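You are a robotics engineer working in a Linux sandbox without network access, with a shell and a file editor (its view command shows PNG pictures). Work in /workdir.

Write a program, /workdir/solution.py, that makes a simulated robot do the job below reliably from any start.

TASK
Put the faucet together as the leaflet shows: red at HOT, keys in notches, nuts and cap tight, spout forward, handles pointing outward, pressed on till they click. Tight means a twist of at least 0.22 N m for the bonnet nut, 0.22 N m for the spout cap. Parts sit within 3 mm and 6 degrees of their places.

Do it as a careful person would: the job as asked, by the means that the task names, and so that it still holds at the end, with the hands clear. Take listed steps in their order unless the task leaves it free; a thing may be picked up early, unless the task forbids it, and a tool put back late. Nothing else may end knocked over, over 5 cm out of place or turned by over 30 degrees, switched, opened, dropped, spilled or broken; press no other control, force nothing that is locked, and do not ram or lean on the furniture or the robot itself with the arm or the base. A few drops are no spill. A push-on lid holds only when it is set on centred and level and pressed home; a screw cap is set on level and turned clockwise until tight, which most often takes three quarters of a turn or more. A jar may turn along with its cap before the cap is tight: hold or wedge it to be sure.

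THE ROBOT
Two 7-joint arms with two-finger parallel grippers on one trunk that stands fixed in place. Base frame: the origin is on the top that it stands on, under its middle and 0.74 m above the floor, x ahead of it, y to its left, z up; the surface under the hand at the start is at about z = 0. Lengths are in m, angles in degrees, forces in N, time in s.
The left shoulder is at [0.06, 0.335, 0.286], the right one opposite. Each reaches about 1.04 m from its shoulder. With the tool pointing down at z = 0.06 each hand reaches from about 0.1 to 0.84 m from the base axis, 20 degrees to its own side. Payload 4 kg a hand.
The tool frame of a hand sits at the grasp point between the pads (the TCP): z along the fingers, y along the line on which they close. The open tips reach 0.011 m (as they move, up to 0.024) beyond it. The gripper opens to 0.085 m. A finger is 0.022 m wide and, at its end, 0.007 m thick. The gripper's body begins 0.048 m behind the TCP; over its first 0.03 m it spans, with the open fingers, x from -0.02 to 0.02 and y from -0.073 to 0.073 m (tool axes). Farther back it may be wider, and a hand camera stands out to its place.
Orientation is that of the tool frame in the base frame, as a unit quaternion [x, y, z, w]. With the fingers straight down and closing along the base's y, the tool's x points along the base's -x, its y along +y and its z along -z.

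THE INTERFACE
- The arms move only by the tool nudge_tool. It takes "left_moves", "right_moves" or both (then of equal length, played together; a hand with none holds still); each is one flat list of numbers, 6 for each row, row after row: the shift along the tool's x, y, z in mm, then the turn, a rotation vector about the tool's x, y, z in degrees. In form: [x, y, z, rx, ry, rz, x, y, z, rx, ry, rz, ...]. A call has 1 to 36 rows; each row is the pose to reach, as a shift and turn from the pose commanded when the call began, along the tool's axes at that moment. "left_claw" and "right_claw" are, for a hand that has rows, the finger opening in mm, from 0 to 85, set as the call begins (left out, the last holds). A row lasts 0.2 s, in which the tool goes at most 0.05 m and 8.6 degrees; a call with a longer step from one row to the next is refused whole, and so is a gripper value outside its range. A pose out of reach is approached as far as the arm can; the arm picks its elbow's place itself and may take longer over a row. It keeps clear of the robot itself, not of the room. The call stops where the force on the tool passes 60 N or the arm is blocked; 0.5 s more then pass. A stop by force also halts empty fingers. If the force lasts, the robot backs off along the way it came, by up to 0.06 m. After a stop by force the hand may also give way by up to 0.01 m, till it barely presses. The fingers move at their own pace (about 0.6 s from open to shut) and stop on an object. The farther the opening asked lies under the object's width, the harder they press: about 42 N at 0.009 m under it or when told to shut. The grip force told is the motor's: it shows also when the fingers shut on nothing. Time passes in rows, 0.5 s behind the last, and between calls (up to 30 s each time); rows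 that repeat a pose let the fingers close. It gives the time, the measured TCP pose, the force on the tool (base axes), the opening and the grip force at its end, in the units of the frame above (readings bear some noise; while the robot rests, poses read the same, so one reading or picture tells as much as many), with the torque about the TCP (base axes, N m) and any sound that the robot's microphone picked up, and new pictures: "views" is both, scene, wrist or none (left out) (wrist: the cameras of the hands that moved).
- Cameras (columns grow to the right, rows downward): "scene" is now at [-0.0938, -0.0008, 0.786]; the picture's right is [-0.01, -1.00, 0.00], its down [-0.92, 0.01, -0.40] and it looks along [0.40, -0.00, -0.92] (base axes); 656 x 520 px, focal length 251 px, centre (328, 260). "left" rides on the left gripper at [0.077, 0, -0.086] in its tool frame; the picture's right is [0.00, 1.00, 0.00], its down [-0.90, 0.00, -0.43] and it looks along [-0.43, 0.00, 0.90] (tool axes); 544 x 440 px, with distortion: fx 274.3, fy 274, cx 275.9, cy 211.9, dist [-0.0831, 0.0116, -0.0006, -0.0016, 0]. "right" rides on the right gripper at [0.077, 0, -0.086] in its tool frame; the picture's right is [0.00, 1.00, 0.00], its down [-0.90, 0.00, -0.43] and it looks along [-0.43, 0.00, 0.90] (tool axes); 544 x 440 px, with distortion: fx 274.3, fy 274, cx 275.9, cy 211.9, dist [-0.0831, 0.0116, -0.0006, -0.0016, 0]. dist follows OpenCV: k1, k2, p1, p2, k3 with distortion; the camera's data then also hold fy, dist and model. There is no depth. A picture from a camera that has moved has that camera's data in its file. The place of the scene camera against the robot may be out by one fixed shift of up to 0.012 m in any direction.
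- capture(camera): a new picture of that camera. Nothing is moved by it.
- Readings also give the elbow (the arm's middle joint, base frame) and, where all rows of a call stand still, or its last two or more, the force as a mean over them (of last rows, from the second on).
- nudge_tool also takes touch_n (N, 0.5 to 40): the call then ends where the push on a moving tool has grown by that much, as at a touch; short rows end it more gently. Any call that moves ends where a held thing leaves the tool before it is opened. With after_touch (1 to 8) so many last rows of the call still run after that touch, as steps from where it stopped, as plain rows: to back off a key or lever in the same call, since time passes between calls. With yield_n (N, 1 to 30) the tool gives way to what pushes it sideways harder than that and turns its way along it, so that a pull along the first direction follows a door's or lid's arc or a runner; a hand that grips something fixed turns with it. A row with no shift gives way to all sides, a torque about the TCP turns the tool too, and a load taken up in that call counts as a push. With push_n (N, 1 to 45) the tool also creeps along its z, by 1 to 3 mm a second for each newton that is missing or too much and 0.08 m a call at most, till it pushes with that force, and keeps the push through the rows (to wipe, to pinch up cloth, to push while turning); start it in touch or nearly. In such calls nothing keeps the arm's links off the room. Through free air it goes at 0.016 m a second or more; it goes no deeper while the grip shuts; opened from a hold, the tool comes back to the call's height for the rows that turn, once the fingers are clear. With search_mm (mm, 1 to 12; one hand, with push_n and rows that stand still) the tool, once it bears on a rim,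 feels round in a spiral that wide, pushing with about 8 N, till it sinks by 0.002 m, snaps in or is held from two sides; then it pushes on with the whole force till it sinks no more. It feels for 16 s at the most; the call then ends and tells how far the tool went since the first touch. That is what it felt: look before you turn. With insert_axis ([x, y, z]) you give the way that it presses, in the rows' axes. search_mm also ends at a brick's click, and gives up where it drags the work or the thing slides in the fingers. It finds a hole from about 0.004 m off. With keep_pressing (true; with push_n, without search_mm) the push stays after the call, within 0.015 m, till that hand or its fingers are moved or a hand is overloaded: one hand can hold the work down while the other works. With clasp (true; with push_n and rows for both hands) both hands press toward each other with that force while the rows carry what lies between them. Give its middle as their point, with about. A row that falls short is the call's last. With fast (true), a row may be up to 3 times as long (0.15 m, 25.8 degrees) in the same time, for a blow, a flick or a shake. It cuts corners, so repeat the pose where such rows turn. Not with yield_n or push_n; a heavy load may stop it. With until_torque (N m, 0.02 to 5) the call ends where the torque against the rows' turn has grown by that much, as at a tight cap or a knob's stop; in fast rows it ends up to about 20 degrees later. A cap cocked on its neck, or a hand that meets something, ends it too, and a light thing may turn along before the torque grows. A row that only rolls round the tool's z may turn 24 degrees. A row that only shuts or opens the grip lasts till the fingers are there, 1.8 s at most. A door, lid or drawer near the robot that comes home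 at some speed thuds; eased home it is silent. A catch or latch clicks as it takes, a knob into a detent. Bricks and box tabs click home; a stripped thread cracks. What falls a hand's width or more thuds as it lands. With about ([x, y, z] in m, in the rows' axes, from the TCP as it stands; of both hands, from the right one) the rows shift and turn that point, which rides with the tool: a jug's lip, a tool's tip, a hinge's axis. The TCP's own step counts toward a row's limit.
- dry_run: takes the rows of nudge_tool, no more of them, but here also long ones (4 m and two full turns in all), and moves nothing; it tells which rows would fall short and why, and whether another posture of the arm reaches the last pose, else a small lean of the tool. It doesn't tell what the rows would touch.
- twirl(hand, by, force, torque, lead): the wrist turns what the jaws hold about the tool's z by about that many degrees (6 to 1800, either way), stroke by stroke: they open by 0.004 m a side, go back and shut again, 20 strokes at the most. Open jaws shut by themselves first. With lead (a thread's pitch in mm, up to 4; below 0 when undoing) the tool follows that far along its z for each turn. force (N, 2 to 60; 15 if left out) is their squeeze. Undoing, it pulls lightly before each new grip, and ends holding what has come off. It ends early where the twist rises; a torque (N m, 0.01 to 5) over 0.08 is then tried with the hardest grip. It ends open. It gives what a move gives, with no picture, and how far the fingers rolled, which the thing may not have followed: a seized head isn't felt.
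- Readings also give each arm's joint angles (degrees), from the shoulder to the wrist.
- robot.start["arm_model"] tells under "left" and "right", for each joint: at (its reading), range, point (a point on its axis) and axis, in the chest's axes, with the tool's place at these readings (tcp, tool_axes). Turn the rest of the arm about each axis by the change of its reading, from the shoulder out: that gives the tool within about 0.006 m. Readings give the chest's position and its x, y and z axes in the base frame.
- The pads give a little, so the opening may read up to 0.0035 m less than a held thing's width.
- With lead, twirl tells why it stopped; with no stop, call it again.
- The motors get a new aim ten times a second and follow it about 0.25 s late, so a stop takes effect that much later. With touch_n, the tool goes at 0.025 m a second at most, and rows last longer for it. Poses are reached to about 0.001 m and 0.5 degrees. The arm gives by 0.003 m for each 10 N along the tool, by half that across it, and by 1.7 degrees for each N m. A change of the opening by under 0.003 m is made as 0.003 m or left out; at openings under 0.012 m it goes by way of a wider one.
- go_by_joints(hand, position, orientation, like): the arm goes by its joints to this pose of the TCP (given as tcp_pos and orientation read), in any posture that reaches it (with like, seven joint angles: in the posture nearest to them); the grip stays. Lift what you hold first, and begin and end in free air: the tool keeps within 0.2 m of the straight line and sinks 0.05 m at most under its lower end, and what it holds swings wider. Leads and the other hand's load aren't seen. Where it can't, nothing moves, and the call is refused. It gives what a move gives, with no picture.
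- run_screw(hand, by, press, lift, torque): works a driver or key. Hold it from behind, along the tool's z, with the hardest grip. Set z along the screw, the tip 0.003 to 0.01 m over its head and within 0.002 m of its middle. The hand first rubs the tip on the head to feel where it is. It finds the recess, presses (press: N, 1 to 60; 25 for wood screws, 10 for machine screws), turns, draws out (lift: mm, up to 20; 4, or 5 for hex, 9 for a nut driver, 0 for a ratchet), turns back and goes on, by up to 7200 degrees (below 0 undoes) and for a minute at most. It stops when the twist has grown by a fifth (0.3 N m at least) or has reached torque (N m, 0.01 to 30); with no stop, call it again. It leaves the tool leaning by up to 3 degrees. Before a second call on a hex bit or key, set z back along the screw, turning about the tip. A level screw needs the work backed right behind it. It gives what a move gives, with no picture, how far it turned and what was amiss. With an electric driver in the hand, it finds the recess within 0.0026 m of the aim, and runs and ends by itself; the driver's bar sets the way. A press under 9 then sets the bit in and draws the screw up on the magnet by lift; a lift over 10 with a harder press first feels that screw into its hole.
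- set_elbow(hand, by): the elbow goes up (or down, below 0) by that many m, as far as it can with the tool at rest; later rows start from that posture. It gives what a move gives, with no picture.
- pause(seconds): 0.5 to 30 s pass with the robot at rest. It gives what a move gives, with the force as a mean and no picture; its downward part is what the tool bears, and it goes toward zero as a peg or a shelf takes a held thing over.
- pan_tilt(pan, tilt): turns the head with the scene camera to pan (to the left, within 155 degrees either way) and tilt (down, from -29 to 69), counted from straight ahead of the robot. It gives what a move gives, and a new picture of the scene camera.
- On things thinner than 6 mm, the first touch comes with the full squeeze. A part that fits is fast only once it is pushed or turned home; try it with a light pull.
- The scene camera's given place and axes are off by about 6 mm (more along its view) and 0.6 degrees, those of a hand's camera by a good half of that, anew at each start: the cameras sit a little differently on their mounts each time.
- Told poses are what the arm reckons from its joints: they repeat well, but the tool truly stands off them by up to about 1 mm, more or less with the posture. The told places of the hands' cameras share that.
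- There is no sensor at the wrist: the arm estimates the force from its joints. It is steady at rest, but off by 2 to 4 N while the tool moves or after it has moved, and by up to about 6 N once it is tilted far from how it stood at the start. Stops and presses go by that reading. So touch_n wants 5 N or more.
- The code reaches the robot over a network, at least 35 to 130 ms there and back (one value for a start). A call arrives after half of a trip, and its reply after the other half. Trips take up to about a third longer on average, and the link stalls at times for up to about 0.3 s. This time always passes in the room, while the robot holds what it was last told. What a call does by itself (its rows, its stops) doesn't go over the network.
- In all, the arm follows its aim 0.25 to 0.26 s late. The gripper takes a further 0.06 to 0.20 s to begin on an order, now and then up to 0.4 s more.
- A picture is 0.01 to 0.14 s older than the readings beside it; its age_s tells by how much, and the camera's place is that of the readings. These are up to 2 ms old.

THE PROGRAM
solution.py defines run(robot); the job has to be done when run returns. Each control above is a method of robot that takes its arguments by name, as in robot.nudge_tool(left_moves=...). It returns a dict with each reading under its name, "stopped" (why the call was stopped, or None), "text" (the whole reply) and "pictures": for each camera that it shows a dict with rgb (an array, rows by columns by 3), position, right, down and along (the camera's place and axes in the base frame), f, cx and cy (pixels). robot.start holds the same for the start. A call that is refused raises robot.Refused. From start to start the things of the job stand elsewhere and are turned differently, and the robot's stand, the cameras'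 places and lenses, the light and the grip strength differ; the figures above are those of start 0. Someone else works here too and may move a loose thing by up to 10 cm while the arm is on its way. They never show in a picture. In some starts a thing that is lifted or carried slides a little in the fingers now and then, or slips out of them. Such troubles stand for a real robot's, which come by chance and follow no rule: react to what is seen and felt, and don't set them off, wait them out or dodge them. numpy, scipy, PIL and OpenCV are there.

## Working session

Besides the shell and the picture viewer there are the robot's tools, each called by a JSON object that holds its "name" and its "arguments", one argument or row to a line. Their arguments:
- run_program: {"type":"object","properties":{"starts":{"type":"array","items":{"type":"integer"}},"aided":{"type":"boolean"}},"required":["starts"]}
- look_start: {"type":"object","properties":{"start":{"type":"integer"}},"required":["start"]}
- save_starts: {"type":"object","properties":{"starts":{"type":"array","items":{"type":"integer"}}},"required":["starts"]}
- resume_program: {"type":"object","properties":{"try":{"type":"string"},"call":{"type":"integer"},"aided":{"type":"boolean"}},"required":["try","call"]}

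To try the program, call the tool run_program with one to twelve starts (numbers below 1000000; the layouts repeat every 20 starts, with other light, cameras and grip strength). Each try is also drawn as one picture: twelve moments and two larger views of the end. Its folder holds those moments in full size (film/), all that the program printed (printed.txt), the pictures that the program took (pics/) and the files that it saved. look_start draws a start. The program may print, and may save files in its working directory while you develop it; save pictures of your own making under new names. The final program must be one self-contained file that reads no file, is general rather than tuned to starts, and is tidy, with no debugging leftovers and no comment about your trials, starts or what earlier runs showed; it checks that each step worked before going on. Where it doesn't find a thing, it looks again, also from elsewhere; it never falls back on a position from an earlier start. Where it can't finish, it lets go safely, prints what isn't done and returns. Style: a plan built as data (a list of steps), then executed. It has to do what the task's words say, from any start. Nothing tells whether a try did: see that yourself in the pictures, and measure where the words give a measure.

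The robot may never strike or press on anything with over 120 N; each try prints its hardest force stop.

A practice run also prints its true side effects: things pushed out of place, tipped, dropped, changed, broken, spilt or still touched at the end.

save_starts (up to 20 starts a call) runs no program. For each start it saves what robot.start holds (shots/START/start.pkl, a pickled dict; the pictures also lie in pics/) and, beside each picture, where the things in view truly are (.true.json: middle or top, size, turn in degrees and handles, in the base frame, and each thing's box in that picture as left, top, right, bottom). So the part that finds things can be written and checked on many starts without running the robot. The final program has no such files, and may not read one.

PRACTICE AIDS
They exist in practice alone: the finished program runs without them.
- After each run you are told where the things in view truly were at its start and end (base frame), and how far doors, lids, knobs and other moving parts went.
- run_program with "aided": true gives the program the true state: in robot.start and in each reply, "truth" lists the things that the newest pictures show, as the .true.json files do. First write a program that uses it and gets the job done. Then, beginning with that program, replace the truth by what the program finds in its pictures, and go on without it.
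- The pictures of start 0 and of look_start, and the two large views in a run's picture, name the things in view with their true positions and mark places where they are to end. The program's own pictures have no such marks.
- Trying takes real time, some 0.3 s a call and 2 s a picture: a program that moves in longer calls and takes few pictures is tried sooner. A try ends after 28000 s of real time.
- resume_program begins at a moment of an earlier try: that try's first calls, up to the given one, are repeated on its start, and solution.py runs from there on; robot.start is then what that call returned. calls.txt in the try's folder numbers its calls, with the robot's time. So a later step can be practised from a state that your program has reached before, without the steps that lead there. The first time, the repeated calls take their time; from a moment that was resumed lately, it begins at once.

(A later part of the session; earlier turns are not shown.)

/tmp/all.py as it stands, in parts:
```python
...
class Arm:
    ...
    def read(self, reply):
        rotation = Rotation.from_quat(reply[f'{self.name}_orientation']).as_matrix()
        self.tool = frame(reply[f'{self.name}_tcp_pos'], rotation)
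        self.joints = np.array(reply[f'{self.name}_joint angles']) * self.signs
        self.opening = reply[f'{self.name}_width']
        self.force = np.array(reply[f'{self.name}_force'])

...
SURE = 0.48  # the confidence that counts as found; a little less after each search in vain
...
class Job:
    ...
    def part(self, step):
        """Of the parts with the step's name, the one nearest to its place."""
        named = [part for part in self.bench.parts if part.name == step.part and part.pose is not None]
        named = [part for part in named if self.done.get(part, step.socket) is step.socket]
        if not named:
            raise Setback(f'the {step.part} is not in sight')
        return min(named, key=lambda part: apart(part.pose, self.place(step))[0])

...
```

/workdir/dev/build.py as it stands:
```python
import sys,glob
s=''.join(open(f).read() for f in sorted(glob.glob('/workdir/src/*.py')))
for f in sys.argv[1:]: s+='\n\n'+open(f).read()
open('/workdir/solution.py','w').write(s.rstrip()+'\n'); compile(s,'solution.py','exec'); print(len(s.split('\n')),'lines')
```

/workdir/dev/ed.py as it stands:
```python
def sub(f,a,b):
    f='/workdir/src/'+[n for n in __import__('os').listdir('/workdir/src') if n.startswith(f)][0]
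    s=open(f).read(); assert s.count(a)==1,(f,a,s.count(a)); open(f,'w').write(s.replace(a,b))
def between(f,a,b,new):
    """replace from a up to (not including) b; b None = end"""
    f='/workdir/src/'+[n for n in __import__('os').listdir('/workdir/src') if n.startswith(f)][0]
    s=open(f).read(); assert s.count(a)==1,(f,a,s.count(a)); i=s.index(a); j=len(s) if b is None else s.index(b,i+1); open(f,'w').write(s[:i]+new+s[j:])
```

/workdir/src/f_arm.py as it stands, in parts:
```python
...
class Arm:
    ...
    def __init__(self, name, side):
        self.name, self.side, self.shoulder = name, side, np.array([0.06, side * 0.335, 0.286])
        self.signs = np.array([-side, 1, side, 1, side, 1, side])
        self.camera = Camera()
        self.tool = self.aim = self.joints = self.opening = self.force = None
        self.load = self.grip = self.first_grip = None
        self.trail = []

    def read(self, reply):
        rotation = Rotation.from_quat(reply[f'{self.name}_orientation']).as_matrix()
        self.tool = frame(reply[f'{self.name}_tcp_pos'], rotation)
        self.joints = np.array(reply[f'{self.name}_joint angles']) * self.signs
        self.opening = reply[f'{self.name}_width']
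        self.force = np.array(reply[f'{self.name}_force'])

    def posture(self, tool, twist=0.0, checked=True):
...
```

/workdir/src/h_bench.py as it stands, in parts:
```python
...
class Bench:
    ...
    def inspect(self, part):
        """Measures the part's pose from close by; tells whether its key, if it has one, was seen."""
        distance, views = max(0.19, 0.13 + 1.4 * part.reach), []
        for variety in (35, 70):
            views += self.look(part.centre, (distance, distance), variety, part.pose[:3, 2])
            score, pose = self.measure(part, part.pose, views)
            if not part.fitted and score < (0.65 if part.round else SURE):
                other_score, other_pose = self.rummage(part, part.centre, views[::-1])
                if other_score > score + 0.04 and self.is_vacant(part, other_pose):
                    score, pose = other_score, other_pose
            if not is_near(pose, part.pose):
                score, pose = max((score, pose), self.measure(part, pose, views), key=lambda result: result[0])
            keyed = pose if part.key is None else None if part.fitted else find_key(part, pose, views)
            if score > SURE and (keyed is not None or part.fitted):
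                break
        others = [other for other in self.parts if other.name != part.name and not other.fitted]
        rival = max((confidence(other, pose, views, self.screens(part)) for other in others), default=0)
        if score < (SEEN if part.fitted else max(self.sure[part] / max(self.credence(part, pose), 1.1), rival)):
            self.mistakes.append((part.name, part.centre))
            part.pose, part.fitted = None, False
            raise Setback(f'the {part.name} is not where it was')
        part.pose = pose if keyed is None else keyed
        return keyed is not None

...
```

```bash
cd /workdir && grep -n "\.force\b" src/*.py; python3 - <<'EOF'
exec(open('/workdir/dev/ed.py').read())
sub('h',"""        distance, views = max(0.19, 0.13 + 1.4 * part.reach), []
""","""        distance, views = max(0.19, 0.13 + 1.4 * part.reach), []
        beyond_doubt = SURE if not part.round else 0.75 if part.approaches else 0.65
""")
sub('h',"score < (0.65 if part.round else SURE):","score < beyond_doubt:")
sub('f',"self.tool = self.aim = self.joints = self.opening = self.force = None","self.tool = self.aim = self.joints = self.opening = None")
sub('f',"""        self.force = np.array(reply[f'{self.name}_force'])
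""","")
EOF
grep -n "\.force\b" src/*.py dev/trace.py dev/drop.py; cat src/b_*.py src/d_*.py
```

```text
src/f_arm.py:32:        self.tool = self.aim = self.joints = self.opening = self.force = None
src/f_arm.py:41:        self.force = np.array(reply[f'{self.name}_force'])

# ---------------------------------------------------------------- shapes
# A shape has sharp edges (rows of point and tangent) and a skin (rows of point and normal).

def outside(*gaps):
    """Signed distance to a solid, from the signed distances to its bounding faces."""
    worst = np.maximum.reduce(gaps)
    return np.where(worst > 0, np.sqrt(sum(np.maximum(gap, 0) ** 2 for gap in gaps)), worst)


class Block:
    """A box, given by its spans along x, y and z; its edges are rounded by bevel."""

    def __init__(self, colour, *spans, bevel=0):
        self.colour, self.bevel = colour, bevel * MM
        low, high = np.array(spans, float).T * MM
        self.centre, self.half = (low + high) / 2, (high - low) / 2
        pitch = max(1.2 * MM, self.half.max() / 14)
        ticks = [(np.arange(n) + 0.5) / n * 2 - 1 for n in np.ceil(2 * self.half / pitch).astype(int)]
        edges, skin = [], []
        for i, axis in enumerate(np.eye(3)):
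            rows = grid(*[ticks[k] if k == i else [-1, 1] for k in range(3)])
            edges.append(np.c_[self.centre + rows * self.half, np.tile(axis, (len(rows), 1))])
            rows = grid(*[[-1, 1] if k == i else ticks[k] for k in range(3)])
            skin.append(np.c_[self.centre + rows * self.half, rows * axis])
        self.edges, self.skin = np.vstack(edges), np.vstack(skin)

    def distance(self, points):
        return outside(*(np.abs(points - self.centre) - self.half + self.bevel).T) - self.bevel

    def covers(self, points, margin=0.0):
        """Which points are over or under it."""
        return np.all(np.abs(points - self.centre)[:, :2] < self.half[:2] - margin, 1)

    def contour(self, eye):
        """All edges of a sharp box; of a rounded one, those that turn away from the eye."""
        if not self.bevel:
            return self.edges
        points, tangents = np.hsplit(self.edges, 2)
        outward = np.sign(points - self.centre) * (1 - tangents)
        normals = unit(np.cross(tangents, eye - points))
        normals *= np.sign(np.einsum('ij,ij->i', normals, outward))[:, None]
        return np.c_[points + self.bevel * (normals - outward), tangents][np.all(normals * outward >= 0, 1)]


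class Tube:
    """A round shape, swept smoothly through rows of (x, y, z, radius) that share one y."""

    def __init__(self, colour, *rows, bore=0, rims=(0, -1)):
        self.colour, self.bore, self.rows = colour, bore * MM, np.array(rows, float) * MM
        arc = np.r_[0, np.cumsum(length(np.diff(self.rows, axis=0)))]
        pitch = max(1.5 * MM, arc[-1] / 70)
        fine = PchipInterpolator(arc, self.rows)(np.linspace(0, arc[-1], max(3, int(arc[-1] / pitch))))
        centres, radii = fine[:, None, :3], fine[:, None, 3:]
        ahead = unit(np.gradient(centres, axis=0))
        angles = np.linspace(0, 2 * np.pi, 36, endpoint=False)[:, None]
        spokes = np.cos(angles) * np.cross(Y, ahead) + np.sin(angles) * Y
        around = np.cross(ahead, spokes)
        surface = centres + radii * spokes
        self.mesh = np.concatenate([surface, unit(np.cross(around, np.gradient(surface, axis=0)))], -1)
        edges, skin = [np.empty((0, 6))], [self.mesh[:, ::2].reshape(-1, 6)] * int(arc[-1] > 2 * MM)
        for end in rims:
            outer, normal = radii[end].item(), np.tile(ahead[end] * (-1 if end == 0 else 1), (len(angles), 1))
            edges += [np.c_[centres[end] + r * spokes[end], around[end]] for r in (outer, self.bore) if r]
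            skin += [np.c_[centres[end] + r * spokes[end], normal] for r in np.linspace(self.bore, outer, 5)[1:-1]]
        self.edges, self.skin = np.vstack(edges), np.vstack(skin)

    def distance(self, points):
        nearest = np.inf
        for start, end in zip(self.rows, self.rows[1:]):
            span, offsets = length((end - start)[:3]), points - start[:3]
            along = offsets @ (end - start)[:3] / span
            radial = np.sqrt(np.maximum(np.einsum('ij,ij->i', offsets, offsets) - along ** 2, 0))
            side = radial - start[3] - (end - start)[3] * np.clip(along / span, 0, 1)
            if self.bore:
                side = np.maximum(side, self.bore - radial)
            nearest = np.minimum(nearest, outside(side, np.abs(along - span / 2) - span / 2))
        return nearest

    def contour(self, eye):
        """The rims, and the places where the surface turns away from the eye."""
        facing = np.einsum('ijk,ijk->ij', unit(eye - self.mesh[..., :3]), self.mesh[..., 3:])
        found = []
        for here, there, f0, f1 in ((self.mesh[:-1], self.mesh[1:], facing[:-1], facing[1:]),
                                    (self.mesh, np.roll(self.mesh, 1, 1), facing, np.roll(facing, 1, 1))):
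            flips = f0 * f1 < 0
            found.append(here[flips] + (there - here)[flips] * (f0[flips] / (f0 - f1)[flips])[:, None])
        points, normals = np.hsplit(np.vstack(found), 2)
        return np.vstack([self.edges, np.c_[points, unit(np.cross(normals, eye - points))]])


def lathe(colour, *profile, at=(0, 0), **more):
    """An upright Tube through rows of (z, radius)."""
    return Tube(colour, *[(*at, z, radius) for z, radius in profile], **more)


def tip_reach(opening):
    """How far the fingertips are beyond the TCP."""
    return np.sqrt(0.05715 ** 2 - (opening / 2 - 0.0049) ** 2) - 0.0325


class Grasp:
    """A way to hold a thing. The fingertips pass a place by bite and lie off it by aside (mm). The hand is spun about
    that place's z, pitched about the line on which it closes and rolled about the fingers. Only a final grasp will do
    for fitting the thing."""

    def __init__(self, place, spin, width, pitch=0, bite=0, final=True, penalty=0.0, roll=0, aside=0):
        self.spin, self.width, self.penalty = spin, width * MM, penalty + min(abs(pitch), 45) / 25
        self.tool = (place @ turn(Z, spin) @ DOWN @ turn(Y, pitch) @ turn(Z, roll)
                     @ shift(aside * MM, 0, bite * MM - tip_reach(self.width)))
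        self.final = final and self.tool[2, 2] < -0.85


def round_grasps(width, height, pitches, **more):
    """Grasps across a round thing, from all sides."""
    return [Grasp(shift(z=height * MM), spin, width, pitch, **more)
            for spin in range(0, 360, 15) for pitch in pitches]


def end_grasps(height, bite):
    """Grasps of a round thing by its two ends, for when it lies against something."""
    return [grasp for roll in (-90, 90) for aside in (0, -7, 7)
            for grasp in round_grasps(height, height / 2, [90], bite=bite, penalty=2, roll=roll, aside=aside)]


class Thing:
    """A rigid thing: its shapes, the ways to lie and to be held, and its pose (None while unknown)."""

    def __init__(self, name, shapes, rests=(UPRIGHT,), grasps=(), round_=False, key=None, berth=0.0, set_downs=(),
                 reversible=False):
        self.name, self.shapes, self.grasps, self.colour = name, shapes, grasps, shapes[0].colour
        self.round, self.key, self.berth, self.reversible = round_, key, berth, reversible
        self.skin = np.vstack([shape.skin for shape in shapes])
        self.colours = np.concatenate([[shape.colour] * len(shape.skin) for shape in shapes])
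        bare = self.distance(self.skin[:, :3] + 0.3 * MM * self.skin[:, 3:]) > 0
        self.skin, self.colours = self.skin[bare], self.colours[bare]
        self.middle = (self.skin[:, :3].min(0) + self.skin[:, :3].max(0)) / 2
        self.reach = length(self.skin[:, :3] - self.middle).max()
        self.rests = [self.grounded(way) for way in rests]
        self.set_downs = [self.grounded(way) for way in set_downs or rests[:2]]
        self.pose, self.fitted, self.screwed = None, False, 0
        self.lost_at, self.stops, self.approaches = None, [], []

    def grounded(self, pose):
        """The pose, raised or lowered so that the thing's lowest point is at height 0."""
        return shift(z=-carry(pose, self.skin[:, :3])[:, 2].min()) @ pose

    def at(self, pose):
        """A likeness of the thing at another pose."""
        other = copy(self)
        other.pose = pose
        return other

    def attitudes(self):
        """Poses on the ground, with the middle over the origin, that cover all the ways to be turned."""
        for tilt in np.arange(0, 91 if self.reversible else 181, 22.5 if self.round else 30):
            around = np.linspace(0, 360, max(1, round(12 * np.sin(np.radians(tilt)))), endpoint=False)
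            for yaw, spin in itertools.product(*((around, [0]) if self.round else (range(0, 360, 30), around))):
                yield self.grounded(turn(Z, yaw) @ turn(Y, tilt) @ turn(Z, spin) @ frame(-self.middle))

    @property
    def centre(self):
        return carry(self.pose, self.middle)

    def distance(self, points):
        """Signed distances of points that are given in the thing's own frame."""
        return np.minimum.reduce([shape.distance(points) for shape in self.shapes])

    def hides(self, points, eye):
        """Which points it hides from the eye, all in its own frame."""
        rays = unit(eye - points)
        closest = np.einsum('ij,ij->i', self.middle - points, rays)
        miss = length(points + rays * closest[:, None] - self.middle)
        chord = np.sqrt(np.maximum(self.reach ** 2 - miss ** 2, 0))
        gone, last = np.maximum(closest - chord, MM), np.minimum(closest + chord, length(eye - points))
        hidden, active = np.zeros(len(points), bool), np.flatnonzero(gone < last)
        for stride in MM * 1.2 ** np.arange(14):
            if not len(active):
                break
            gaps = self.distance(points[active] + rays[active] * gone[active, None])
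            hidden[active] = gaps < -0.3 * MM
            gone[active] += np.maximum(gaps + 0.5 * MM, stride)
            active = active[~hidden[active] & (gone[active] < last[active])]
        return hidden

    def seen_from(self, eye, pose, count=200):
        """The edges (point, tangent), the coloured spots and their colours that show from the eye."""
        eye = carry_back(pose, eye)
        edges = thinned(np.vstack([shape.contour(eye) for shape in self.shapes]), 2 * count)
        rays, normals = unit(eye - self.skin[:, :3]), self.skin[:, 3:]
        facing = np.einsum('ij,ij->i', rays, normals)
        mirrors_ceiling = (2 * facing[:, None] * normals - rays) @ pose[2, :3] > 0.55
        spots = np.flatnonzero((facing > 0.4) & ((self.colours != 'chrome') | mirrors_ceiling))
        spots = thinned(spots, count)
        shows = ~self.hides(np.vstack([edges[:, :3], self.skin[spots, :3]]), eye)
        edges, spots = edges[shows[:len(edges)]], spots[shows[len(edges):]]
        return (np.c_[carry(pose, edges[:, :3]), edges[:, 3:] @ pose[:3, :3].T],
                carry(pose, self.skin[spots, :3]), self.colours[spots])


# ---------------------------------------------------------------- pictures

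CAMERA_MOUNT = shift(0.077, 0, -0.086) @ turn(Y, -25.48) @ turn(Z, 90)
TONE_MIX = np.float32([[0.3, 0.5, 0.2], [1, 0, -1], [-0.5, 1, -0.5]])
POWER = 1.6
COLOURS = {  # middle and spread of brightness, warmth and greenness, counted from the table's
    'table': ((-0.1, 0, 0), (0.5, 0.04, 0.016)),
    'wood': ((0.05, 0.58, -0.02), (0.45, 0.12, 0.028)),
    'brown': ((-0.35, 0.62, -0.06), (0.3, 0.14, 0.04)),
    'brass': ((-0.3, 1.15, 0.21), (0.7, 0.35, 0.09)),
    'red': ((-0.6, 1.0, -0.42), (0.6, 0.32, 0.12)),
    'blue': ((-0.6, -0.62, -0.15), (0.6, 0.26, 0.07)),
    'white': ((0.4, 0.14, -0.07), (0.45, 0.1, 0.026)),
    'pale': ((0.15, 0.14, -0.06), (0.55, 0.09, 0.024)),
    'chrome': ((0.35, 0.16, -0.06), (0.5, 0.09, 0.025)),
    'dark': ((-0.75, 0.03, -0.075), (0.3, 0.08, 0.028)),
}


class Camera:
    """What is known about one camera: how it truly sits against its told place, and how it renders the table."""

    def __init__(self):
        self.error = np.eye(4)
        self.table_tone = np.float32([4.7, 0.03, 0.09])


def sample(image, pixels, interpolation=cv2.INTER_LINEAR):
    """The image's values at a table of pixel positions."""
    return cv2.remap(image, pixels.astype(np.float32, copy=False), None, interpolation)


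class View:
    """A picture, with the pose of its camera and the parts of the robot that are in it."""

    def __init__(self, picture, camera, robot_balls=np.empty((0, 4))):
        self.rgb, self.camera = np.ascontiguousarray(picture['rgb'], np.uint8), camera
        axes = Rotation.from_matrix(np.array([picture['right'], picture['down'], picture['along']]).T)
        self.told = frame(picture['position'], axes.as_matrix())
        self.focal = np.array([picture['f'], picture.get('fy', picture['f'])])
        self.middle = np.array([picture['cx'], picture['cy']])
        self.lens = picture.get('dist', np.zeros(5))
        self.colour_weight = 0.4
        self.size = np.array(self.rgb.shape[1::-1])
        self.robot_depth = np.full(self.rgb.shape[:2], 9.0, np.float32)
        depths = carry_back(self.pose, robot_balls[:, :3])[:, 2]
        for i in np.argsort(-depths):
            if depths[i] > robot_balls[i, 3]:
                centre = np.round(self.project(robot_balls[i, :3])).astype(int).tolist()
                cv2.circle(self.robot_depth, centre, int(self.focal[0] * robot_balls[i, 3] / depths[i]), depths[i], -1)

    @property
    def pose(self):
        return self.told @ self.camera.error

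    @property
    def eye(self):
        return self.pose[:3, 3]

    def project(self, points):
        local = carry_back(self.pose, points)
        depth = np.maximum(local[..., 2], MM)
        x, y = local[..., 0] / depth, local[..., 1] / depth
        k1, k2, p1, p2, k3 = self.lens
        rr = np.minimum(x * x + y * y, 2.5)
        swell = 1 + rr * (k1 + rr * (k2 + rr * k3))
        bent = [x * swell + 2 * p1 * x * y + p2 * (rr + 2 * x * x), y * swell + 2 * p2 * x * y + p1 * (rr + 2 * y * y)]
        return np.stack(bent, -1) * self.focal + self.middle

    def shows(self, points):
        """Which points are in the picture and not behind the robot."""
        pixels, depths = self.project(points), carry_back(self.pose, points)[..., 2]
        column, row = np.moveaxis(np.clip(pixels + 0.5, 0, self.size - 1).astype(int), -1, 0)
        within = np.all((pixels > 3) & (pixels < self.size - 4), -1)
        return within & (depths > 0.03) & (depths < self.robot_depth[row, column])

    def beside(self, things):
        """Per pixel: 1 where none of the things is."""
        free = np.ones(self.rgb.shape[:2], np.uint8)
        for thing, shape in ((thing, shape) for thing in things for shape in thing.shapes):
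            points = carry(thing.pose, np.vstack([shape.edges, thinned(shape.skin, 300)])[:, :3])
            local = carry_back(self.pose, points)
            ahead = local[:, 2] > 0.65 * length(local[:, :2])
            if ahead.any() and shape.distance(carry_back(thing.pose, self.eye[None])) > 0:
                cv2.fillConvexPoly(free, cv2.convexHull(np.round(self.project(points[ahead])).astype(np.int32)), 0)
        return cv2.erode(free, np.ones((5, 5)))

    def pixel_size(self, points):
        return length(points - self.eye) / self.focal[0]

    def tones(self):
        """Per pixel: log brightness, warmth (red against blue) and greenness, counted from the table's."""
        tones = np.log(cv2.GaussianBlur(self.rgb.astype(np.float32), (0, 0), 0.8) + 12) @ TONE_MIX.T
        bright, warm, green = tones[::3, ::3].reshape(-1, 3).T
        table = (bright > 4.1) & (np.abs(warm) < 0.2) & (green > 0.05)
        if table.mean() > 0.02:
            self.camera.table_tone = np.median([bright[table], warm[table], green[table]], 1)
        return tones - self.camera.table_tone

    def differs_from(self, other):
        """Per pixel: how much the picture differs from one taken from the same place; 1 is more than a shadow does."""
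        change = self.tones() - other.tones()
        change -= cv2.resize(cv2.medianBlur(cv2.resize(change, None, fx=0.1, fy=0.1), 5), self.size.tolist())
        return cv2.morphologyEx(length(change / np.float32([0.24, 0.14, 0.06])), cv2.MORPH_OPEN, np.ones((2, 2)))

    @cached_property
    def colour_maps(self):
        """For each of COLOURS, per pixel, from 0 to 255: how well it matches. Chrome may mirror almost any."""
        tones, maps = self.tones(), {}
        for colour, (middle, spread) in COLOURS.items():
            near = 1 / (1 + (length((tones - np.float32(middle)) / np.float32(spread)) / 2) ** 4)
            if colour == 'chrome':
                near = (0.65 + 0.35 * near) * (1 - maps['wood'])
            maps[colour] = near * (1 - maps.get('table', 0))
        return {colour: (255 * near).astype(np.uint8) for colour, near in maps.items()}

    def likeness(self, colour, pixels):
        """How well the picture matches a colour at a table of pixel positions, from 0 to 1."""
        return sample(self.colour_maps[colour], pixels) / np.float32(255)

    @lru_cache(maxsize=5)
    def lines(self):
        """Per pixel: the direction of an edge there, as a vector at twice its angle; sharp, blurred and more so."""
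        dx, dy = self.slopes()
        xx, yy, xy = (cv2.GaussianBlur(np.einsum('ijk,ijk->ij', a, b), (0, 0), 0.6)
                      for a, b in ((dx, dx), (dy, dy), (dx, dy)))
        floor = 0.018 ** 2 + 2 * np.median((xx + yy)[::3, ::3])
        field = np.stack([xx - yy, 2 * xy], -1) / (xx + yy + floor)[..., None]
        return [field] + [cv2.GaussianBlur(field, (0, 0), blur) for blur in (1.5, 3.5)]

    @lru_cache(maxsize=5)
    def slopes(self):
        """The picture's gradients to the right and downward, as shares of the brightness round about."""
        light = cv2.GaussianBlur(cv2.LUT(self.rgb, np.arange(256, dtype=np.float32) ** POWER), (0, 0), 0.6)
        level = cv2.GaussianBlur(light @ np.float32([1, 1, 1]) / 3, (0, 0), 6)[..., None] + 15 ** POWER
        mixed = light @ (TONE_MIX.T * np.float32([1, 0.8, 1.5]))
        return [cv2.Scharr(mixed, -1, *way) / (32 * POWER * level) for way in ((1, 0), (0, 1))]

    def normals(self, edges):
        """The unit normals of model edges in the picture."""
        way = unit(self.project(edges[:, :3] + 0.1 * MM * edges[:, 3:]) - self.project(edges[:, :3]))
        return np.c_[way[:, 1], -way[:, 0]]

    def edge_offsets(self, points, normals, reach):
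        """How many pixels along its normal each point is from the likeliest edge, and how clear that edge is."""
        steps = np.arange(-reach - 0.5, reach + 0.6, 0.5)
        pixels = self.project(points)[:, None] + normals[:, None] * steps[:, None]
        dx, dy = (sample(slope, pixels, cv2.INTER_CUBIC) for slope in self.slopes())
        nx, ny = normals.T[:, :, None, None]
        across, along = length(dx * nx + dy * ny), length(dx * ny - dy * nx)
        before, here, after = across[:, :-2], across[:, 1:-1], across[:, 2:]
        clear = np.maximum(here - 1.5 * along[:, 1:-1], 0) * ((here >= before) & (here > after))
        best = np.argmax(np.sqrt(clear) * np.exp(-0.7 * (steps[1:-1] / reach) ** 2), 1)
        before, here, after, clear = (a[np.arange(len(points)), best] for a in (before, here, after, clear))
        offsets = steps[best + 1] + 0.25 * (before - after) / np.minimum(before - 2 * here + after, -1e-6)
        return np.clip(offsets, -reach - 1, reach + 1), clear ** 2 / (clear ** 2 + 0.03 ** 2)
```

```bash
cd /workdir && python3 dev/build.py dev/trace.py
```

```text
2257 lines
```

{"name": "run_program", "arguments": {
  "starts": [311,314,319,301,305,307,313,317,318]
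}}

```text
start 311: the program ran to its end; ended at 1272 s after 457 calls; force stops 0; side effects: none; picture: runs/021_start311/film.png
truly, at the start (base frame, m): red cartridge middle [0.309, 0.242, 0.04], turned 155.0 degrees; blue cartridge middle [0.411, 0.416, 0.031], turned 12.0 degrees; diverter valve middle [0.475, 0.028, 0.02], turned -146.0 degrees; bearing ring middle [0.213, 0.084, 0.013], turned -101.0 degrees; spout middle [0.356, 0.315, 0.059], turned -90.0 degrees; bonnet nut middle [0.389, 0.084, 0.021], turned -95.0 degrees; hot handle middle [0.387, 0.247, 0.026], turned 0.0 degrees; bonnet nut middle [0.373, 0.165, 0.021], turned 90.0 degrees; cold handle middle [0.237, 0.259, 0.026], turned -180.0 degrees; spout cap middle [0.242, 0.166, 0.026], turned 57.0 degrees; leaflet middle [0.594, 0.18, 0.133], turned -90.0 degrees; faucet parts board middle [0.335, 0.2, 0.031], turned -90.0 degrees; faucet body middle [0.4, -0.16, 0.071], turned -90.0 degrees
truly, at the end (base frame, m): bearing ring middle [0.4, -0.16, 0.076], turned -164.0 degrees; spout middle [0.312, -0.159, 0.13], turned -91.0 degrees; bonnet nut middle [0.4, -0.058, 0.1], turned -143.0 degrees; hot handle middle [0.4, -0.032, 0.13], turned -91.0 degrees; bonnet nut middle [0.4, -0.261, 0.1], turned -9.0 degrees; cold handle middle [0.401, -0.288, 0.13], turned 90.0 degrees; spout cap middle [0.4, -0.16, 0.147], turned 0.0 degrees
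red handle clicked on at HOT, outward: the red handle does not go on
red handle clicked on at HOT, outward: the left arm was stopped: stopped (left hand): the held thing left the tool; the commanded pose is now the measured one
The faucet is put together.

start 314: the program ran to its end; ended at 1051 s after 353 calls; force stops 0; side effects: none; picture: runs/021_start314/film.png
truly, at the start (base frame, m): red cartridge middle [0.213, -0.001, 0.04], turned -93.0 degrees; blue cartridge middle [0.28, 0.315, 0.031], turned -160.0 degrees; diverter valve middle [0.125, -0.112, 0.02], turned 58.0 degrees; bearing ring middle [0.131, 0.125, 0.011], turned -81.0 degrees; spout middle [0.307, 0.246, 0.059], turned -92.0 degrees; bonnet nut middle [0.395, 0.093, 0.021], turned 88.0 degrees; hot handle middle [0.364, 0.169, 0.026], turned -2.0 degrees; bonnet nut middle [0.319, 0.095, 0.021], turned 88.0 degrees; cold handle middle [0.105, 0.2, 0.013], turned -27.0 degrees; spout cap middle [0.24, 0.115, 0.026], turned 65.0 degrees; faucet body middle [0.35, -0.21, 0.071], turned -90.0 degrees; leaflet middle [0.544, 0.13, 0.133], turned -90.0 degrees; faucet parts board middle [0.282, 0.132, 0.031], turned -92.0 degrees
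truly, at the end (base frame, m): red cartridge middle [0.349, -0.111, 0.103], turned -90.0 degrees; blue cartridge middle [0.35, -0.309, 0.103], turned 90.0 degrees; diverter valve middle [0.351, -0.21, 0.134], turned 109.0 degrees; bearing ring middle [0.351, -0.21, 0.076], turned 120.0 degrees; spout middle [0.262, -0.208, 0.13], turned -91.0 degrees; bonnet nut middle [0.35, -0.108, 0.1], turned 70.0 degrees; hot handle middle [0.35, -0.082, 0.13], turned -91.0 degrees; bonnet nut middle [0.35, -0.311, 0.1], turned 73.0 degrees; cold handle middle [0.35, -0.338, 0.13], turned 90.0 degrees; spout cap middle [0.35, -0.21, 0.147], turned 69.0 degrees
The faucet is put together.

start 319: the program ran to its end; ended at 1343 s after 447 calls; force stops 0; side effects: none; picture: runs/021_start319/film.png
truly, at the start (base frame, m): red cartridge middle [0.624, 0.336, 0.031], turned 160.0 degrees; blue cartridge middle [0.285, 0.362, 0.031], turned -114.0 degrees; diverter valve middle [0.495, 0.29, 0.029], turned 11.0 degrees; bearing ring middle [0.221, 0.232, 0.004], turned -31.0 degrees; spout middle [0.581, 0.289, 0.059], turned -135.0 degrees; bonnet nut middle [0.54, 0.117, 0.021], turned 45.0 degrees; hot handle middle [0.57, 0.194, 0.026], turned -45.0 degrees; bonnet nut middle [0.508, 0.166, 0.021], turned 140.0 degrees; cold handle middle [0.411, 0.361, 0.026], turned 13.0 degrees; spout cap middle [0.454, 0.228, 0.026], turned 98.0 degrees; faucet body middle [0.276, -0.078, 0.071], turned -135.0 degrees; leaflet middle [0.652, 0.019, 0.133], turned -135.0 degrees; faucet parts board middle [0.484, 0.223, 0.031], turned -135.0 degrees
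truly, at the end (base frame, m): bearing ring middle [0.275, -0.077, 0.076], turned 0.0 degrees; spout middle [0.213, -0.013, 0.13], turned -136.0 degrees; bonnet nut middle [0.347, -0.006, 0.1], turned -6.0 degrees; hot handle middle [0.366, 0.014, 0.13], turned -135.0 degrees; bonnet nut middle [0.203, -0.148, 0.1], turned 143.0 degrees; cold handle middle [0.183, -0.166, 0.13], turned 45.0 degrees; spout cap middle [0.275, -0.077, 0.147], turned 60.0 degrees
bonnet nut tight at COLD: the left arm was stopped: stopped (left hand): the held thing left the tool; the commanded pose is now the measured one
The faucet is put together.

start 301: the program ran to its end; ended at 1130 s after 374 calls; force stops 0; side effects: none; picture: runs/021_start301/film.png
truly, at the start (base frame, m): red cartridge middle [0.095, 0.091, 0.031], turned 138.0 degrees; blue cartridge middle [0.365, 0.044, 0.04], turned -34.0 degrees; diverter valve middle [0.29, -0.069, 0.02], turned 49.0 degrees; bearing ring middle [0.139, -0.067, 0.004], turned -114.0 degrees; spout middle [0.314, 0.365, 0.016], turned 180.0 degrees; bonnet nut middle [0.421, 0.05, 0.021], turned -148.0 degrees; hot handle middle [0.416, 0.19, 0.026], turned 0.0 degrees; bonnet nut middle [0.373, 0.115, 0.021], turned 90.0 degrees; cold handle middle [0.248, 0.227, 0.026], turned -176.0 degrees; spout cap middle [0.297, 0.115, 0.026], turned 90.0 degrees; faucet body middle [0.4, -0.21, 0.071], turned -90.0 degrees; faucet parts board middle [0.335, 0.15, 0.031], turned -90.0 degrees; leaflet middle [0.599, 0.157, 0.133], turned -91.0 degrees
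truly, at the end (base frame, m): red cartridge middle [0.399, -0.11, 0.103], turned -91.0 degrees; spout middle [0.312, -0.21, 0.13], turned -90.0 degrees; bonnet nut middle [0.4, -0.108, 0.1], turned -165.0 degrees; hot handle middle [0.399, -0.081, 0.13], turned -90.0 degrees; bonnet nut middle [0.4, -0.311, 0.1], turned -7.0 degrees; cold handle middle [0.4, -0.339, 0.13], turned 90.0 degrees; spout cap middle [0.4, -0.21, 0.147], turned 88.0 degrees
The faucet is put together.

start 305: the program ran to its end; ended at 1230 s after 456 calls; force stops 0; side effects: none; picture: runs/021_start305/film.png
truly, at the start (base frame, m): red cartridge middle [0.058, -0.113, 0.031], turned 139.0 degrees; blue cartridge middle [0.25, 0.07, 0.04], turned 101.0 degrees; diverter valve middle [0.438, 0.013, 0.029], turned -44.0 degrees; bearing ring middle [0.198, -0.129, 0.004], turned -132.0 degrees; spout middle [0.356, 0.265, 0.059], turned -90.0 degrees; bonnet nut middle [0.443, 0.083, 0.021], turned -178.0 degrees; hot handle middle [0.416, 0.19, 0.026], turned 0.0 degrees; bonnet nut middle [0.384, 0.05, 0.021], turned 172.0 degrees; cold handle middle [0.218, 0.18, 0.026], turned -166.0 degrees; spout cap middle [0.297, 0.115, 0.026], turned 90.0 degrees; faucet body middle [0.4, -0.21, 0.071], turned -90.0 degrees; leaflet middle [0.594, 0.13, 0.133], turned -90.0 degrees; faucet parts board middle [0.335, 0.15, 0.031], turned -90.0 degrees
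truly, at the end (base frame, m): bearing ring middle [0.4, -0.21, 0.076], turned -93.0 degrees; spout middle [0.311, -0.209, 0.13], turned -91.0 degrees; bonnet nut middle [0.399, -0.312, 0.1], turned 84.0 degrees; hot handle middle [0.4, -0.081, 0.13], turned -90.0 degrees; bonnet nut middle [0.4, -0.109, 0.1], turned 104.0 degrees; cold handle middle [0.4, -0.338, 0.13], turned 90.0 degrees; spout cap middle [0.4, -0.21, 0.147], turned 82.0 degrees
bearing ring over the post: the left arm was stopped: stopped (left hand): the held thing left the tool; the commanded pose is now the measured one
blue handle clicked on at COLD, outward: the blue handle does not go on
blue handle clicked on at COLD, outward: the blue handle has slipped out of the fingers
The faucet is put together.

start 307: the program ran to its end; ended at 1081 s after 338 calls; force stops 0; side effects: none; picture: runs/021_start307/film.png
truly, at the start (base frame, m): red cartridge middle [0.082, 0.155, 0.031], turned 150.0 degrees; blue cartridge middle [0.274, 0.025, 0.031], turned -159.0 degrees; diverter valve middle [0.295, -0.023, 0.02], turned -154.0 degrees; bearing ring middle [0.158, 0.057, 0.004], turned -92.0 degrees; spout middle [0.331, 0.446, 0.037], turned -130.0 degrees; bonnet nut middle [0.434, 0.238, 0.021], turned 33.0 degrees; hot handle middle [0.408, 0.306, 0.026], turned 9.0 degrees; bonnet nut middle [0.372, 0.188, 0.021], turned -9.0 degrees; cold handle middle [0.274, 0.292, 0.026], turned 0.0 degrees; spout cap middle [0.216, 0.213, 0.026], turned 65.0 degrees; faucet body middle [0.4, -0.11, 0.071], turned -90.0 degrees; leaflet middle [0.594, 0.23, 0.133], turned -90.0 degrees; faucet parts board middle [0.329, 0.252, 0.031], turned -90.0 degrees
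truly, at the end (base frame, m): bearing ring middle [0.4, -0.11, 0.076], turned -68.0 degrees; spout middle [0.312, -0.108, 0.13], turned -92.0 degrees; bonnet nut middle [0.4, -0.211, 0.1], turned -78.0 degrees; hot handle middle [0.4, 0.019, 0.13], turned -90.0 degrees; bonnet nut middle [0.4, -0.008, 0.1], turned -18.0 degrees; cold handle middle [0.4, -0.238, 0.13], turned 90.0 degrees; spout cap middle [0.4, -0.11, 0.147], turned -53.0 degrees
The faucet is put together.

start 313: the program ran to its end; ended at 1142 s after 400 calls; force stops 0; side effects: none; picture: runs/021_start313/film.png
truly, at the start (base frame, m): red cartridge middle [0.64, 0.582, 0.031], turned 103.0 degrees; blue cartridge middle [0.322, 0.252, 0.031], turned 12.0 degrees; diverter valve middle [0.267, 0.545, 0.02], turned 118.0 degrees; bearing ring middle [0.461, 0.57, 0.009], turned -164.0 degrees; spout middle [0.652, 0.501, 0.059], turned -135.0 degrees; bonnet nut middle [0.544, 0.292, 0.021], turned 160.0 degrees; hot handle middle [0.641, 0.406, 0.026], turned -45.0 degrees; bonnet nut middle [0.557, 0.383, 0.021], turned 45.0 degrees; cold handle middle [0.545, 0.502, 0.026], turned -45.0 degrees; spout cap middle [0.504, 0.437, 0.026], turned 45.0 degrees; faucet body middle [0.347, 0.134, 0.071], turned -135.0 degrees; faucet parts board middle [0.555, 0.435, 0.031], turned -135.0 degrees
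truly, at the end (base frame, m): bearing ring middle [0.347, 0.134, 0.076], turned -155.0 degrees; spout middle [0.285, 0.198, 0.13], turned -136.0 degrees; bonnet nut middle [0.418, 0.206, 0.1], turned 139.0 degrees; hot handle middle [0.437, 0.225, 0.13], turned -135.0 degrees; bonnet nut middle [0.275, 0.063, 0.1], turned -69.0 degrees; cold handle middle [0.256, 0.044, 0.13], turned 44.0 degrees; spout cap middle [0.346, 0.134, 0.147], turned -32.0 degrees
spout cap tight: the left arm was stopped: stopped (left hand): the held thing left the tool; the commanded pose is now the measured one
blue handle clicked on at COLD, outward: the left arm was stopped: stopped (left hand): the held thing left the tool; the commanded pose is now the measured one
The faucet is put together.

start 317: the program ran to its end; ended at 1013 s after 330 calls; force stops 0; side effects: none; picture: runs/021_start317/film.png
truly, at the start (base frame, m): red cartridge middle [0.115, 0.098, 0.031], turned 134.0 degrees; blue cartridge middle [0.349, -0.069, 0.031], turned -49.0 degrees; diverter valve middle [0.195, -0.012, 0.029], turned -144.0 degrees; bearing ring middle [0.249, -0.124, 0.004], turned -38.0 degrees; spout middle [0.356, 0.215, 0.059], turned -90.0 degrees; bonnet nut middle [0.411, -0.02, 0.021], turned 58.0 degrees; hot handle middle [0.416, 0.14, 0.026], turned 0.0 degrees; bonnet nut middle [0.334, -0.001, 0.021], turned -61.0 degrees; cold handle middle [0.28, 0.14, 0.026], turned 0.0 degrees; spout cap middle [0.225, 0.08, 0.026], turned 20.0 degrees; leaflet middle [0.601, 0.128, 0.133], turned -90.0 degrees; faucet body middle [0.4, -0.26, 0.071], turned -90.0 degrees; faucet parts board middle [0.335, 0.1, 0.031], turned -90.0 degrees
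truly, at the end (base frame, m): red cartridge middle [0.399, -0.161, 0.103], turned -90.0 degrees; blue cartridge middle [0.401, -0.359, 0.103], turned 91.0 degrees; diverter valve middle [0.4, -0.26, 0.134], turned 118.0 degrees; bearing ring middle [0.4, -0.26, 0.076], turned 8.0 degrees; spout middle [0.312, -0.26, 0.13], turned -90.0 degrees; bonnet nut middle [0.4, -0.158, 0.1], turned 37.0 degrees; hot handle middle [0.399, -0.132, 0.13], turned -90.0 degrees; bonnet nut middle [0.4, -0.362, 0.1], turned -53.0 degrees; cold handle middle [0.401, -0.388, 0.13], turned 90.0 degrees; spout cap middle [0.4, -0.26, 0.147], turned -26.0 degrees
The faucet is put together.

start 318: the program ran to its end; ended at 1100 s after 357 calls; force stops 0; side effects: none; picture: runs/021_start318/film.png
truly, at the start (base frame, m): red cartridge middle [0.288, 0.059, 0.04], turned 78.0 degrees; blue cartridge middle [0.17, -0.13, 0.031], turned 157.0 degrees; diverter valve middle [0.328, 0.049, 0.029], turned -155.0 degrees; bearing ring middle [0.137, -0.022, 0.004], turned 173.0 degrees; spout middle [0.366, 0.342, 0.036], turned -27.0 degrees; bonnet nut middle [0.456, 0.082, 0.021], turned 138.0 degrees; hot handle middle [0.416, 0.19, 0.026], turned 0.0 degrees; bonnet nut middle [0.388, 0.088, 0.021], turned -103.0 degrees; cold handle middle [0.28, 0.19, 0.026], turned 0.0 degrees; spout cap middle [0.265, 0.129, 0.026], turned -65.0 degrees; faucet body middle [0.4, -0.21, 0.071], turned -90.0 degrees; leaflet middle [0.596, 0.138, 0.133], turned -89.0 degrees; faucet parts board middle [0.335, 0.15, 0.031], turned -90.0 degrees
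truly, at the end (base frame, m): spout middle [0.312, -0.208, 0.13], turned -91.0 degrees; bonnet nut middle [0.4, -0.108, 0.1], turned 66.0 degrees; hot handle middle [0.401, -0.081, 0.13], turned -90.0 degrees; bonnet nut middle [0.401, -0.311, 0.1], turned -90.0 degrees; cold handle middle [0.401, -0.339, 0.13], turned 90.0 degrees; spout cap middle [0.4, -0.21, 0.147], turned -71.0 degrees
bonnet nut tight at HOT: the bonnet nut has moved
The faucet is put together.
```

```bash
cd /workdir; for s in 311 305; do echo == $s; awk '/HANDLE CLICKED/{f=1} f' runs/021_start$s/trace.txt | grep -v "socket\|nudge_tool stopped in row" | cut -c1-130 | awk '/does not go on/{print; c=1; next} c||n++<22' | head -60; done
```

```text
== 311
 912.5 #264 RED HANDLE CLICKED ON AT HOT, OUTWARD [wall 1639 cpu 154 rss 343]
 921.4 #268   inspect red handle v67 v68 0.63 at [413.8 247.7   8.9] tilt 0  
 921.4 #268   move right final cost 3.1 lean 0>0 open 37
 936.8 #271   confirm v69 0.68 
 942.1 #274   closed 13.0/12.7
 949.7 #278   grip v70 0.53 z 155.0 moved [-0.2  0.7 -0.4  0.  -0.5 -0.3] 
 953.4 #281   grip v71 0.53 z 134.8 moved [ 0.7 -0.1  0.9  0.   1.  -0.1] 
 953.4 #281   lowered 20.1
 955.8 #283   grip v72 0.49 z 154.2 moved [-0.3  0.  -0.   0.  -0.   0. ] 
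 959.7 #286   grip v73 0.54 z 135.5 moved [ 0.9 -0.3  0.6 -0.   0.8  0.1] 
 959.7 #286   lowered 20.9
 961.8 #288   grip v74 0.50 z 155.1 moved [-0.2  0.   0.   0.   0.   0. ] 
 965.6 #291   grip v75 0.56 z 133.0 moved [ 0.1  0.4 -0.  -0.  -0.1  0.1] 
 965.6 #291   lowered 18.3
 967.9 #293   grip v76 0.49 z 154.7 moved [-0.  -0.1  0.  -0.   0.1  0. ] 
 971.5 #296   grip v77 0.55 z 134.2 moved [-0.1  0.  -0.2  0.  -0.2 -0.1] 
 971.5 #296   lowered 19.6
 973.6 #298   grip v78 0.52 z 154.2 moved [-0.  -0.1 -0.1  0.  -0.1  0. ] 
 977.1 #301   grip v79 0.57 z 129.8 moved [-1.8 -0.2  7.4  0.   7.2  0.2] 
 977.1 #301   lowered 15.1
 979.5 #303   grip v80 0.58 z 153.7 moved [-3.5  0.2  0.4  0.  -8.1  0.1] 
 983.4 #306   grip v81 0.57 z 130.2 moved [-0.9 -0.2  1.4 -0.   2.1  0.1] 
1031.6 #342 SETBACK the red handle does not go on
1036.9 #346   grip v96 0.53 z 21.3 moved [-2.4 -0.3  7.9  0.   5.9  0.1] 
1066.4 #358   found; missing [] v99 cpu 195
1080.1 #362   inspect red handle v100 v101 0.64 at [219.4 -77.8  -0.1] tilt 0  
1080.1 #362   move left final cost 3.1 lean 0>0 open 37
1096.7 #368   confirm v102 0.76 
1102.0 #371   closed 13.0/12.7
1105.8 #373     go_by_joints stopped (left hand): the held thing left the tool; the commanded pose  thud 
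1105.8 #373 SETBACK the left arm was stopped: stopped (left hand): the held thing left the tool; the commanded pose is now the mea
1138.3 #387   found; missing [] v107 cpu 212
1149.5 #391   inspect red handle v108 v109 0.70 at [284.3   0.3   0. ] tilt 0  
1149.5 #391   move right final cost 3.1 lean 0>0 open 37
1165.3 #397   confirm v110 0.80 
1170.6 #400   closed 13.0/12.7
1176.0 #404   grip v111 0.52 z 152.2 moved [ 0.3  0.3  0.9  0.   1.2 -0.2] 
1180.5 #407   grip v112 0.54 z 117.9 moved [ 0.   0.4 -0.1  0.  -0.3 -0.1] 
1180.5 #407   lowered 3.2
1190.2 #414   inspect red handle v113 v114 0.65 at [400.  -59.  114.8] tilt 0  
1195.3 #417   confirm v115 0.69 
1202.0 #420     nudge_tool None snap  [-3.1, -3.9, 18.8]
1203.8 #421 BLUE HANDLE CLICKED ON AT COLD, OUTWARD [wall 2096 cpu 220 rss 343]
1210.7 #426   inspect blue handle v116 v117 0.63 at [209.8 259.4   9.2] tilt 0  
1210.7 #426   move right final cost 3.9 lean 0>0 open 37
1224.8 #430   confirm v118 0.70 
1229.8 #433   closed 13.3/12.7
1238.5 #438   grip v119 0.48 z 154.8 moved [-1.2  0.1 -0.5  0.  -0.6 -0. ] 
1243.3 #441   grip v120 0.52 z 115.3 moved [ 0.6  0.1  0.2 -0.   0.1 -0.1] 
1243.3 #441   lowered 0.7
1253.7 #448   inspect blue handle v121 v122 0.64 at [ 400.4 -260.7  114.3] tilt 0  
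1258.6 #451   confirm v123 0.70 
1265.2 #454     nudge_tool None snap  [-1.9, -1.6, 20.3]
1267.0 #455 HANDS CLEAR [wall 2182 cpu 225 rss 343]
1271.6 #457 END wall 2188 cpu 225 {'go_by_joints': [143.0, 561.0, 575.0], 'pan_tilt': [3.0, 6.0, 3.0], 'capture': [121.0, 149.0, 0
== 305
 931.8 #290 RED HANDLE CLICKED ON AT HOT, OUTWARD [wall 1780 cpu 228 rss 392]
 940.6 #294   inspect red handle v78 v79 0.66 at [442.4 189.3   8.6] tilt 0  
 940.6 #294   move right final cost 3.1 lean 0>0 open 37
 955.3 #297   confirm v80 0.67 
 960.7 #300   closed 12.7/12.7
 968.1 #304   grip v81 0.49 z 154.0 moved [-0.4 -0.6 -0.3  0.  -0.4 -0.2] 
 973.4 #307   grip v82 0.51 z 114.5 moved [-0.9 -0.  -0.  -0.  -0.  -0. ] 
 973.4 #307   lowered 0.4
 984.0 #314   inspect red handle v83 v84 0.64 at [ 399.  -109.5  114.6] tilt 0  
 989.8 #317   confirm v85 0.69 
 996.6 #320     nudge_tool None snap  [-4.4, -2.7, 19.2]
 998.5 #321 BLUE HANDLE CLICKED ON AT COLD, OUTWARD [wall 1869 cpu 237 rss 392]
1007.5 #326   inspect blue handle v86 v87 0.67 at [191.4 171.7   8.7] tilt 0  
1007.5 #326   move right final cost 3.3 lean 0>0 open 37
1017.1 #329   confirm v88 0.74 
1022.5 #332   closed 12.7/12.7
1031.6 #337   grip v89 0.53 z 143.4 moved [-0.3 -0.1 11.3  0.  10.3  0.1] 
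1036.1 #340   grip v90 0.52 z 130.1 moved [ 0.2  0.2 -0.6 -0.  -0.1 -0.1] 
1036.1 #340   lowered 15.6
1038.5 #342   grip v91 0.53 z 155.4 moved [ 0.7 -0.  -0.2  0.   0.6  0. ] 
1042.9 #345   grip v92 0.51 z 129.5 moved [-2.1 -0.1  0.8  0.  -1.8  0. ] 
1042.9 #345   lowered 15.1
1115.5 #401 SETBACK the blue handle does not go on
1125.9 #406   grip v115 0.49 z 23.5 moved [ 0.5  0.1 -1.8 -0.  -1.9  0.1] 
1129.6 #408 SETBACK the blue handle has slipped out of the fingers
1155.2 #419   found; missing [] v120 cpu 277
1166.1 #423   inspect blue handle v121 v122 0.65 at [ 230.2 -119.7   -0. ] tilt 0  
1166.1 #423   move right final cost 3.4 lean 0>0 open 37
1180.3 #429   confirm v123 0.71 
1185.7 #432   closed 13.3/12.7
1197.1 #437   grip v124 0.51 z 154.7 moved [ 0.1 -0.3 -0.2  0.  -0.2 -0.2] 
1201.9 #440   grip v125 0.55 z 114.5 moved [ 0.3  0.2  0.  -0.  -0.1  0. ] 
1201.9 #440   lowered 0.0
1212.5 #447   inspect blue handle v126 v127 0.64 at [ 399.  -312.1  114.3] tilt 0  
1217.3 #450   confirm v128 0.68 
1224.0 #453     nudge_tool None snap  [-4.3, -0.1, 18.6]
1225.6 #454 HANDS CLEAR [wall 2260 cpu 283 rss 392]
1230.3 #456 END wall 2265 cpu 283 {'go_by_joints': [136.0, 529.0, 533.0], 'pan_tilt': [3.0, 6.0, 3.0], 'capture': [126.0, 158.0, 0
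```

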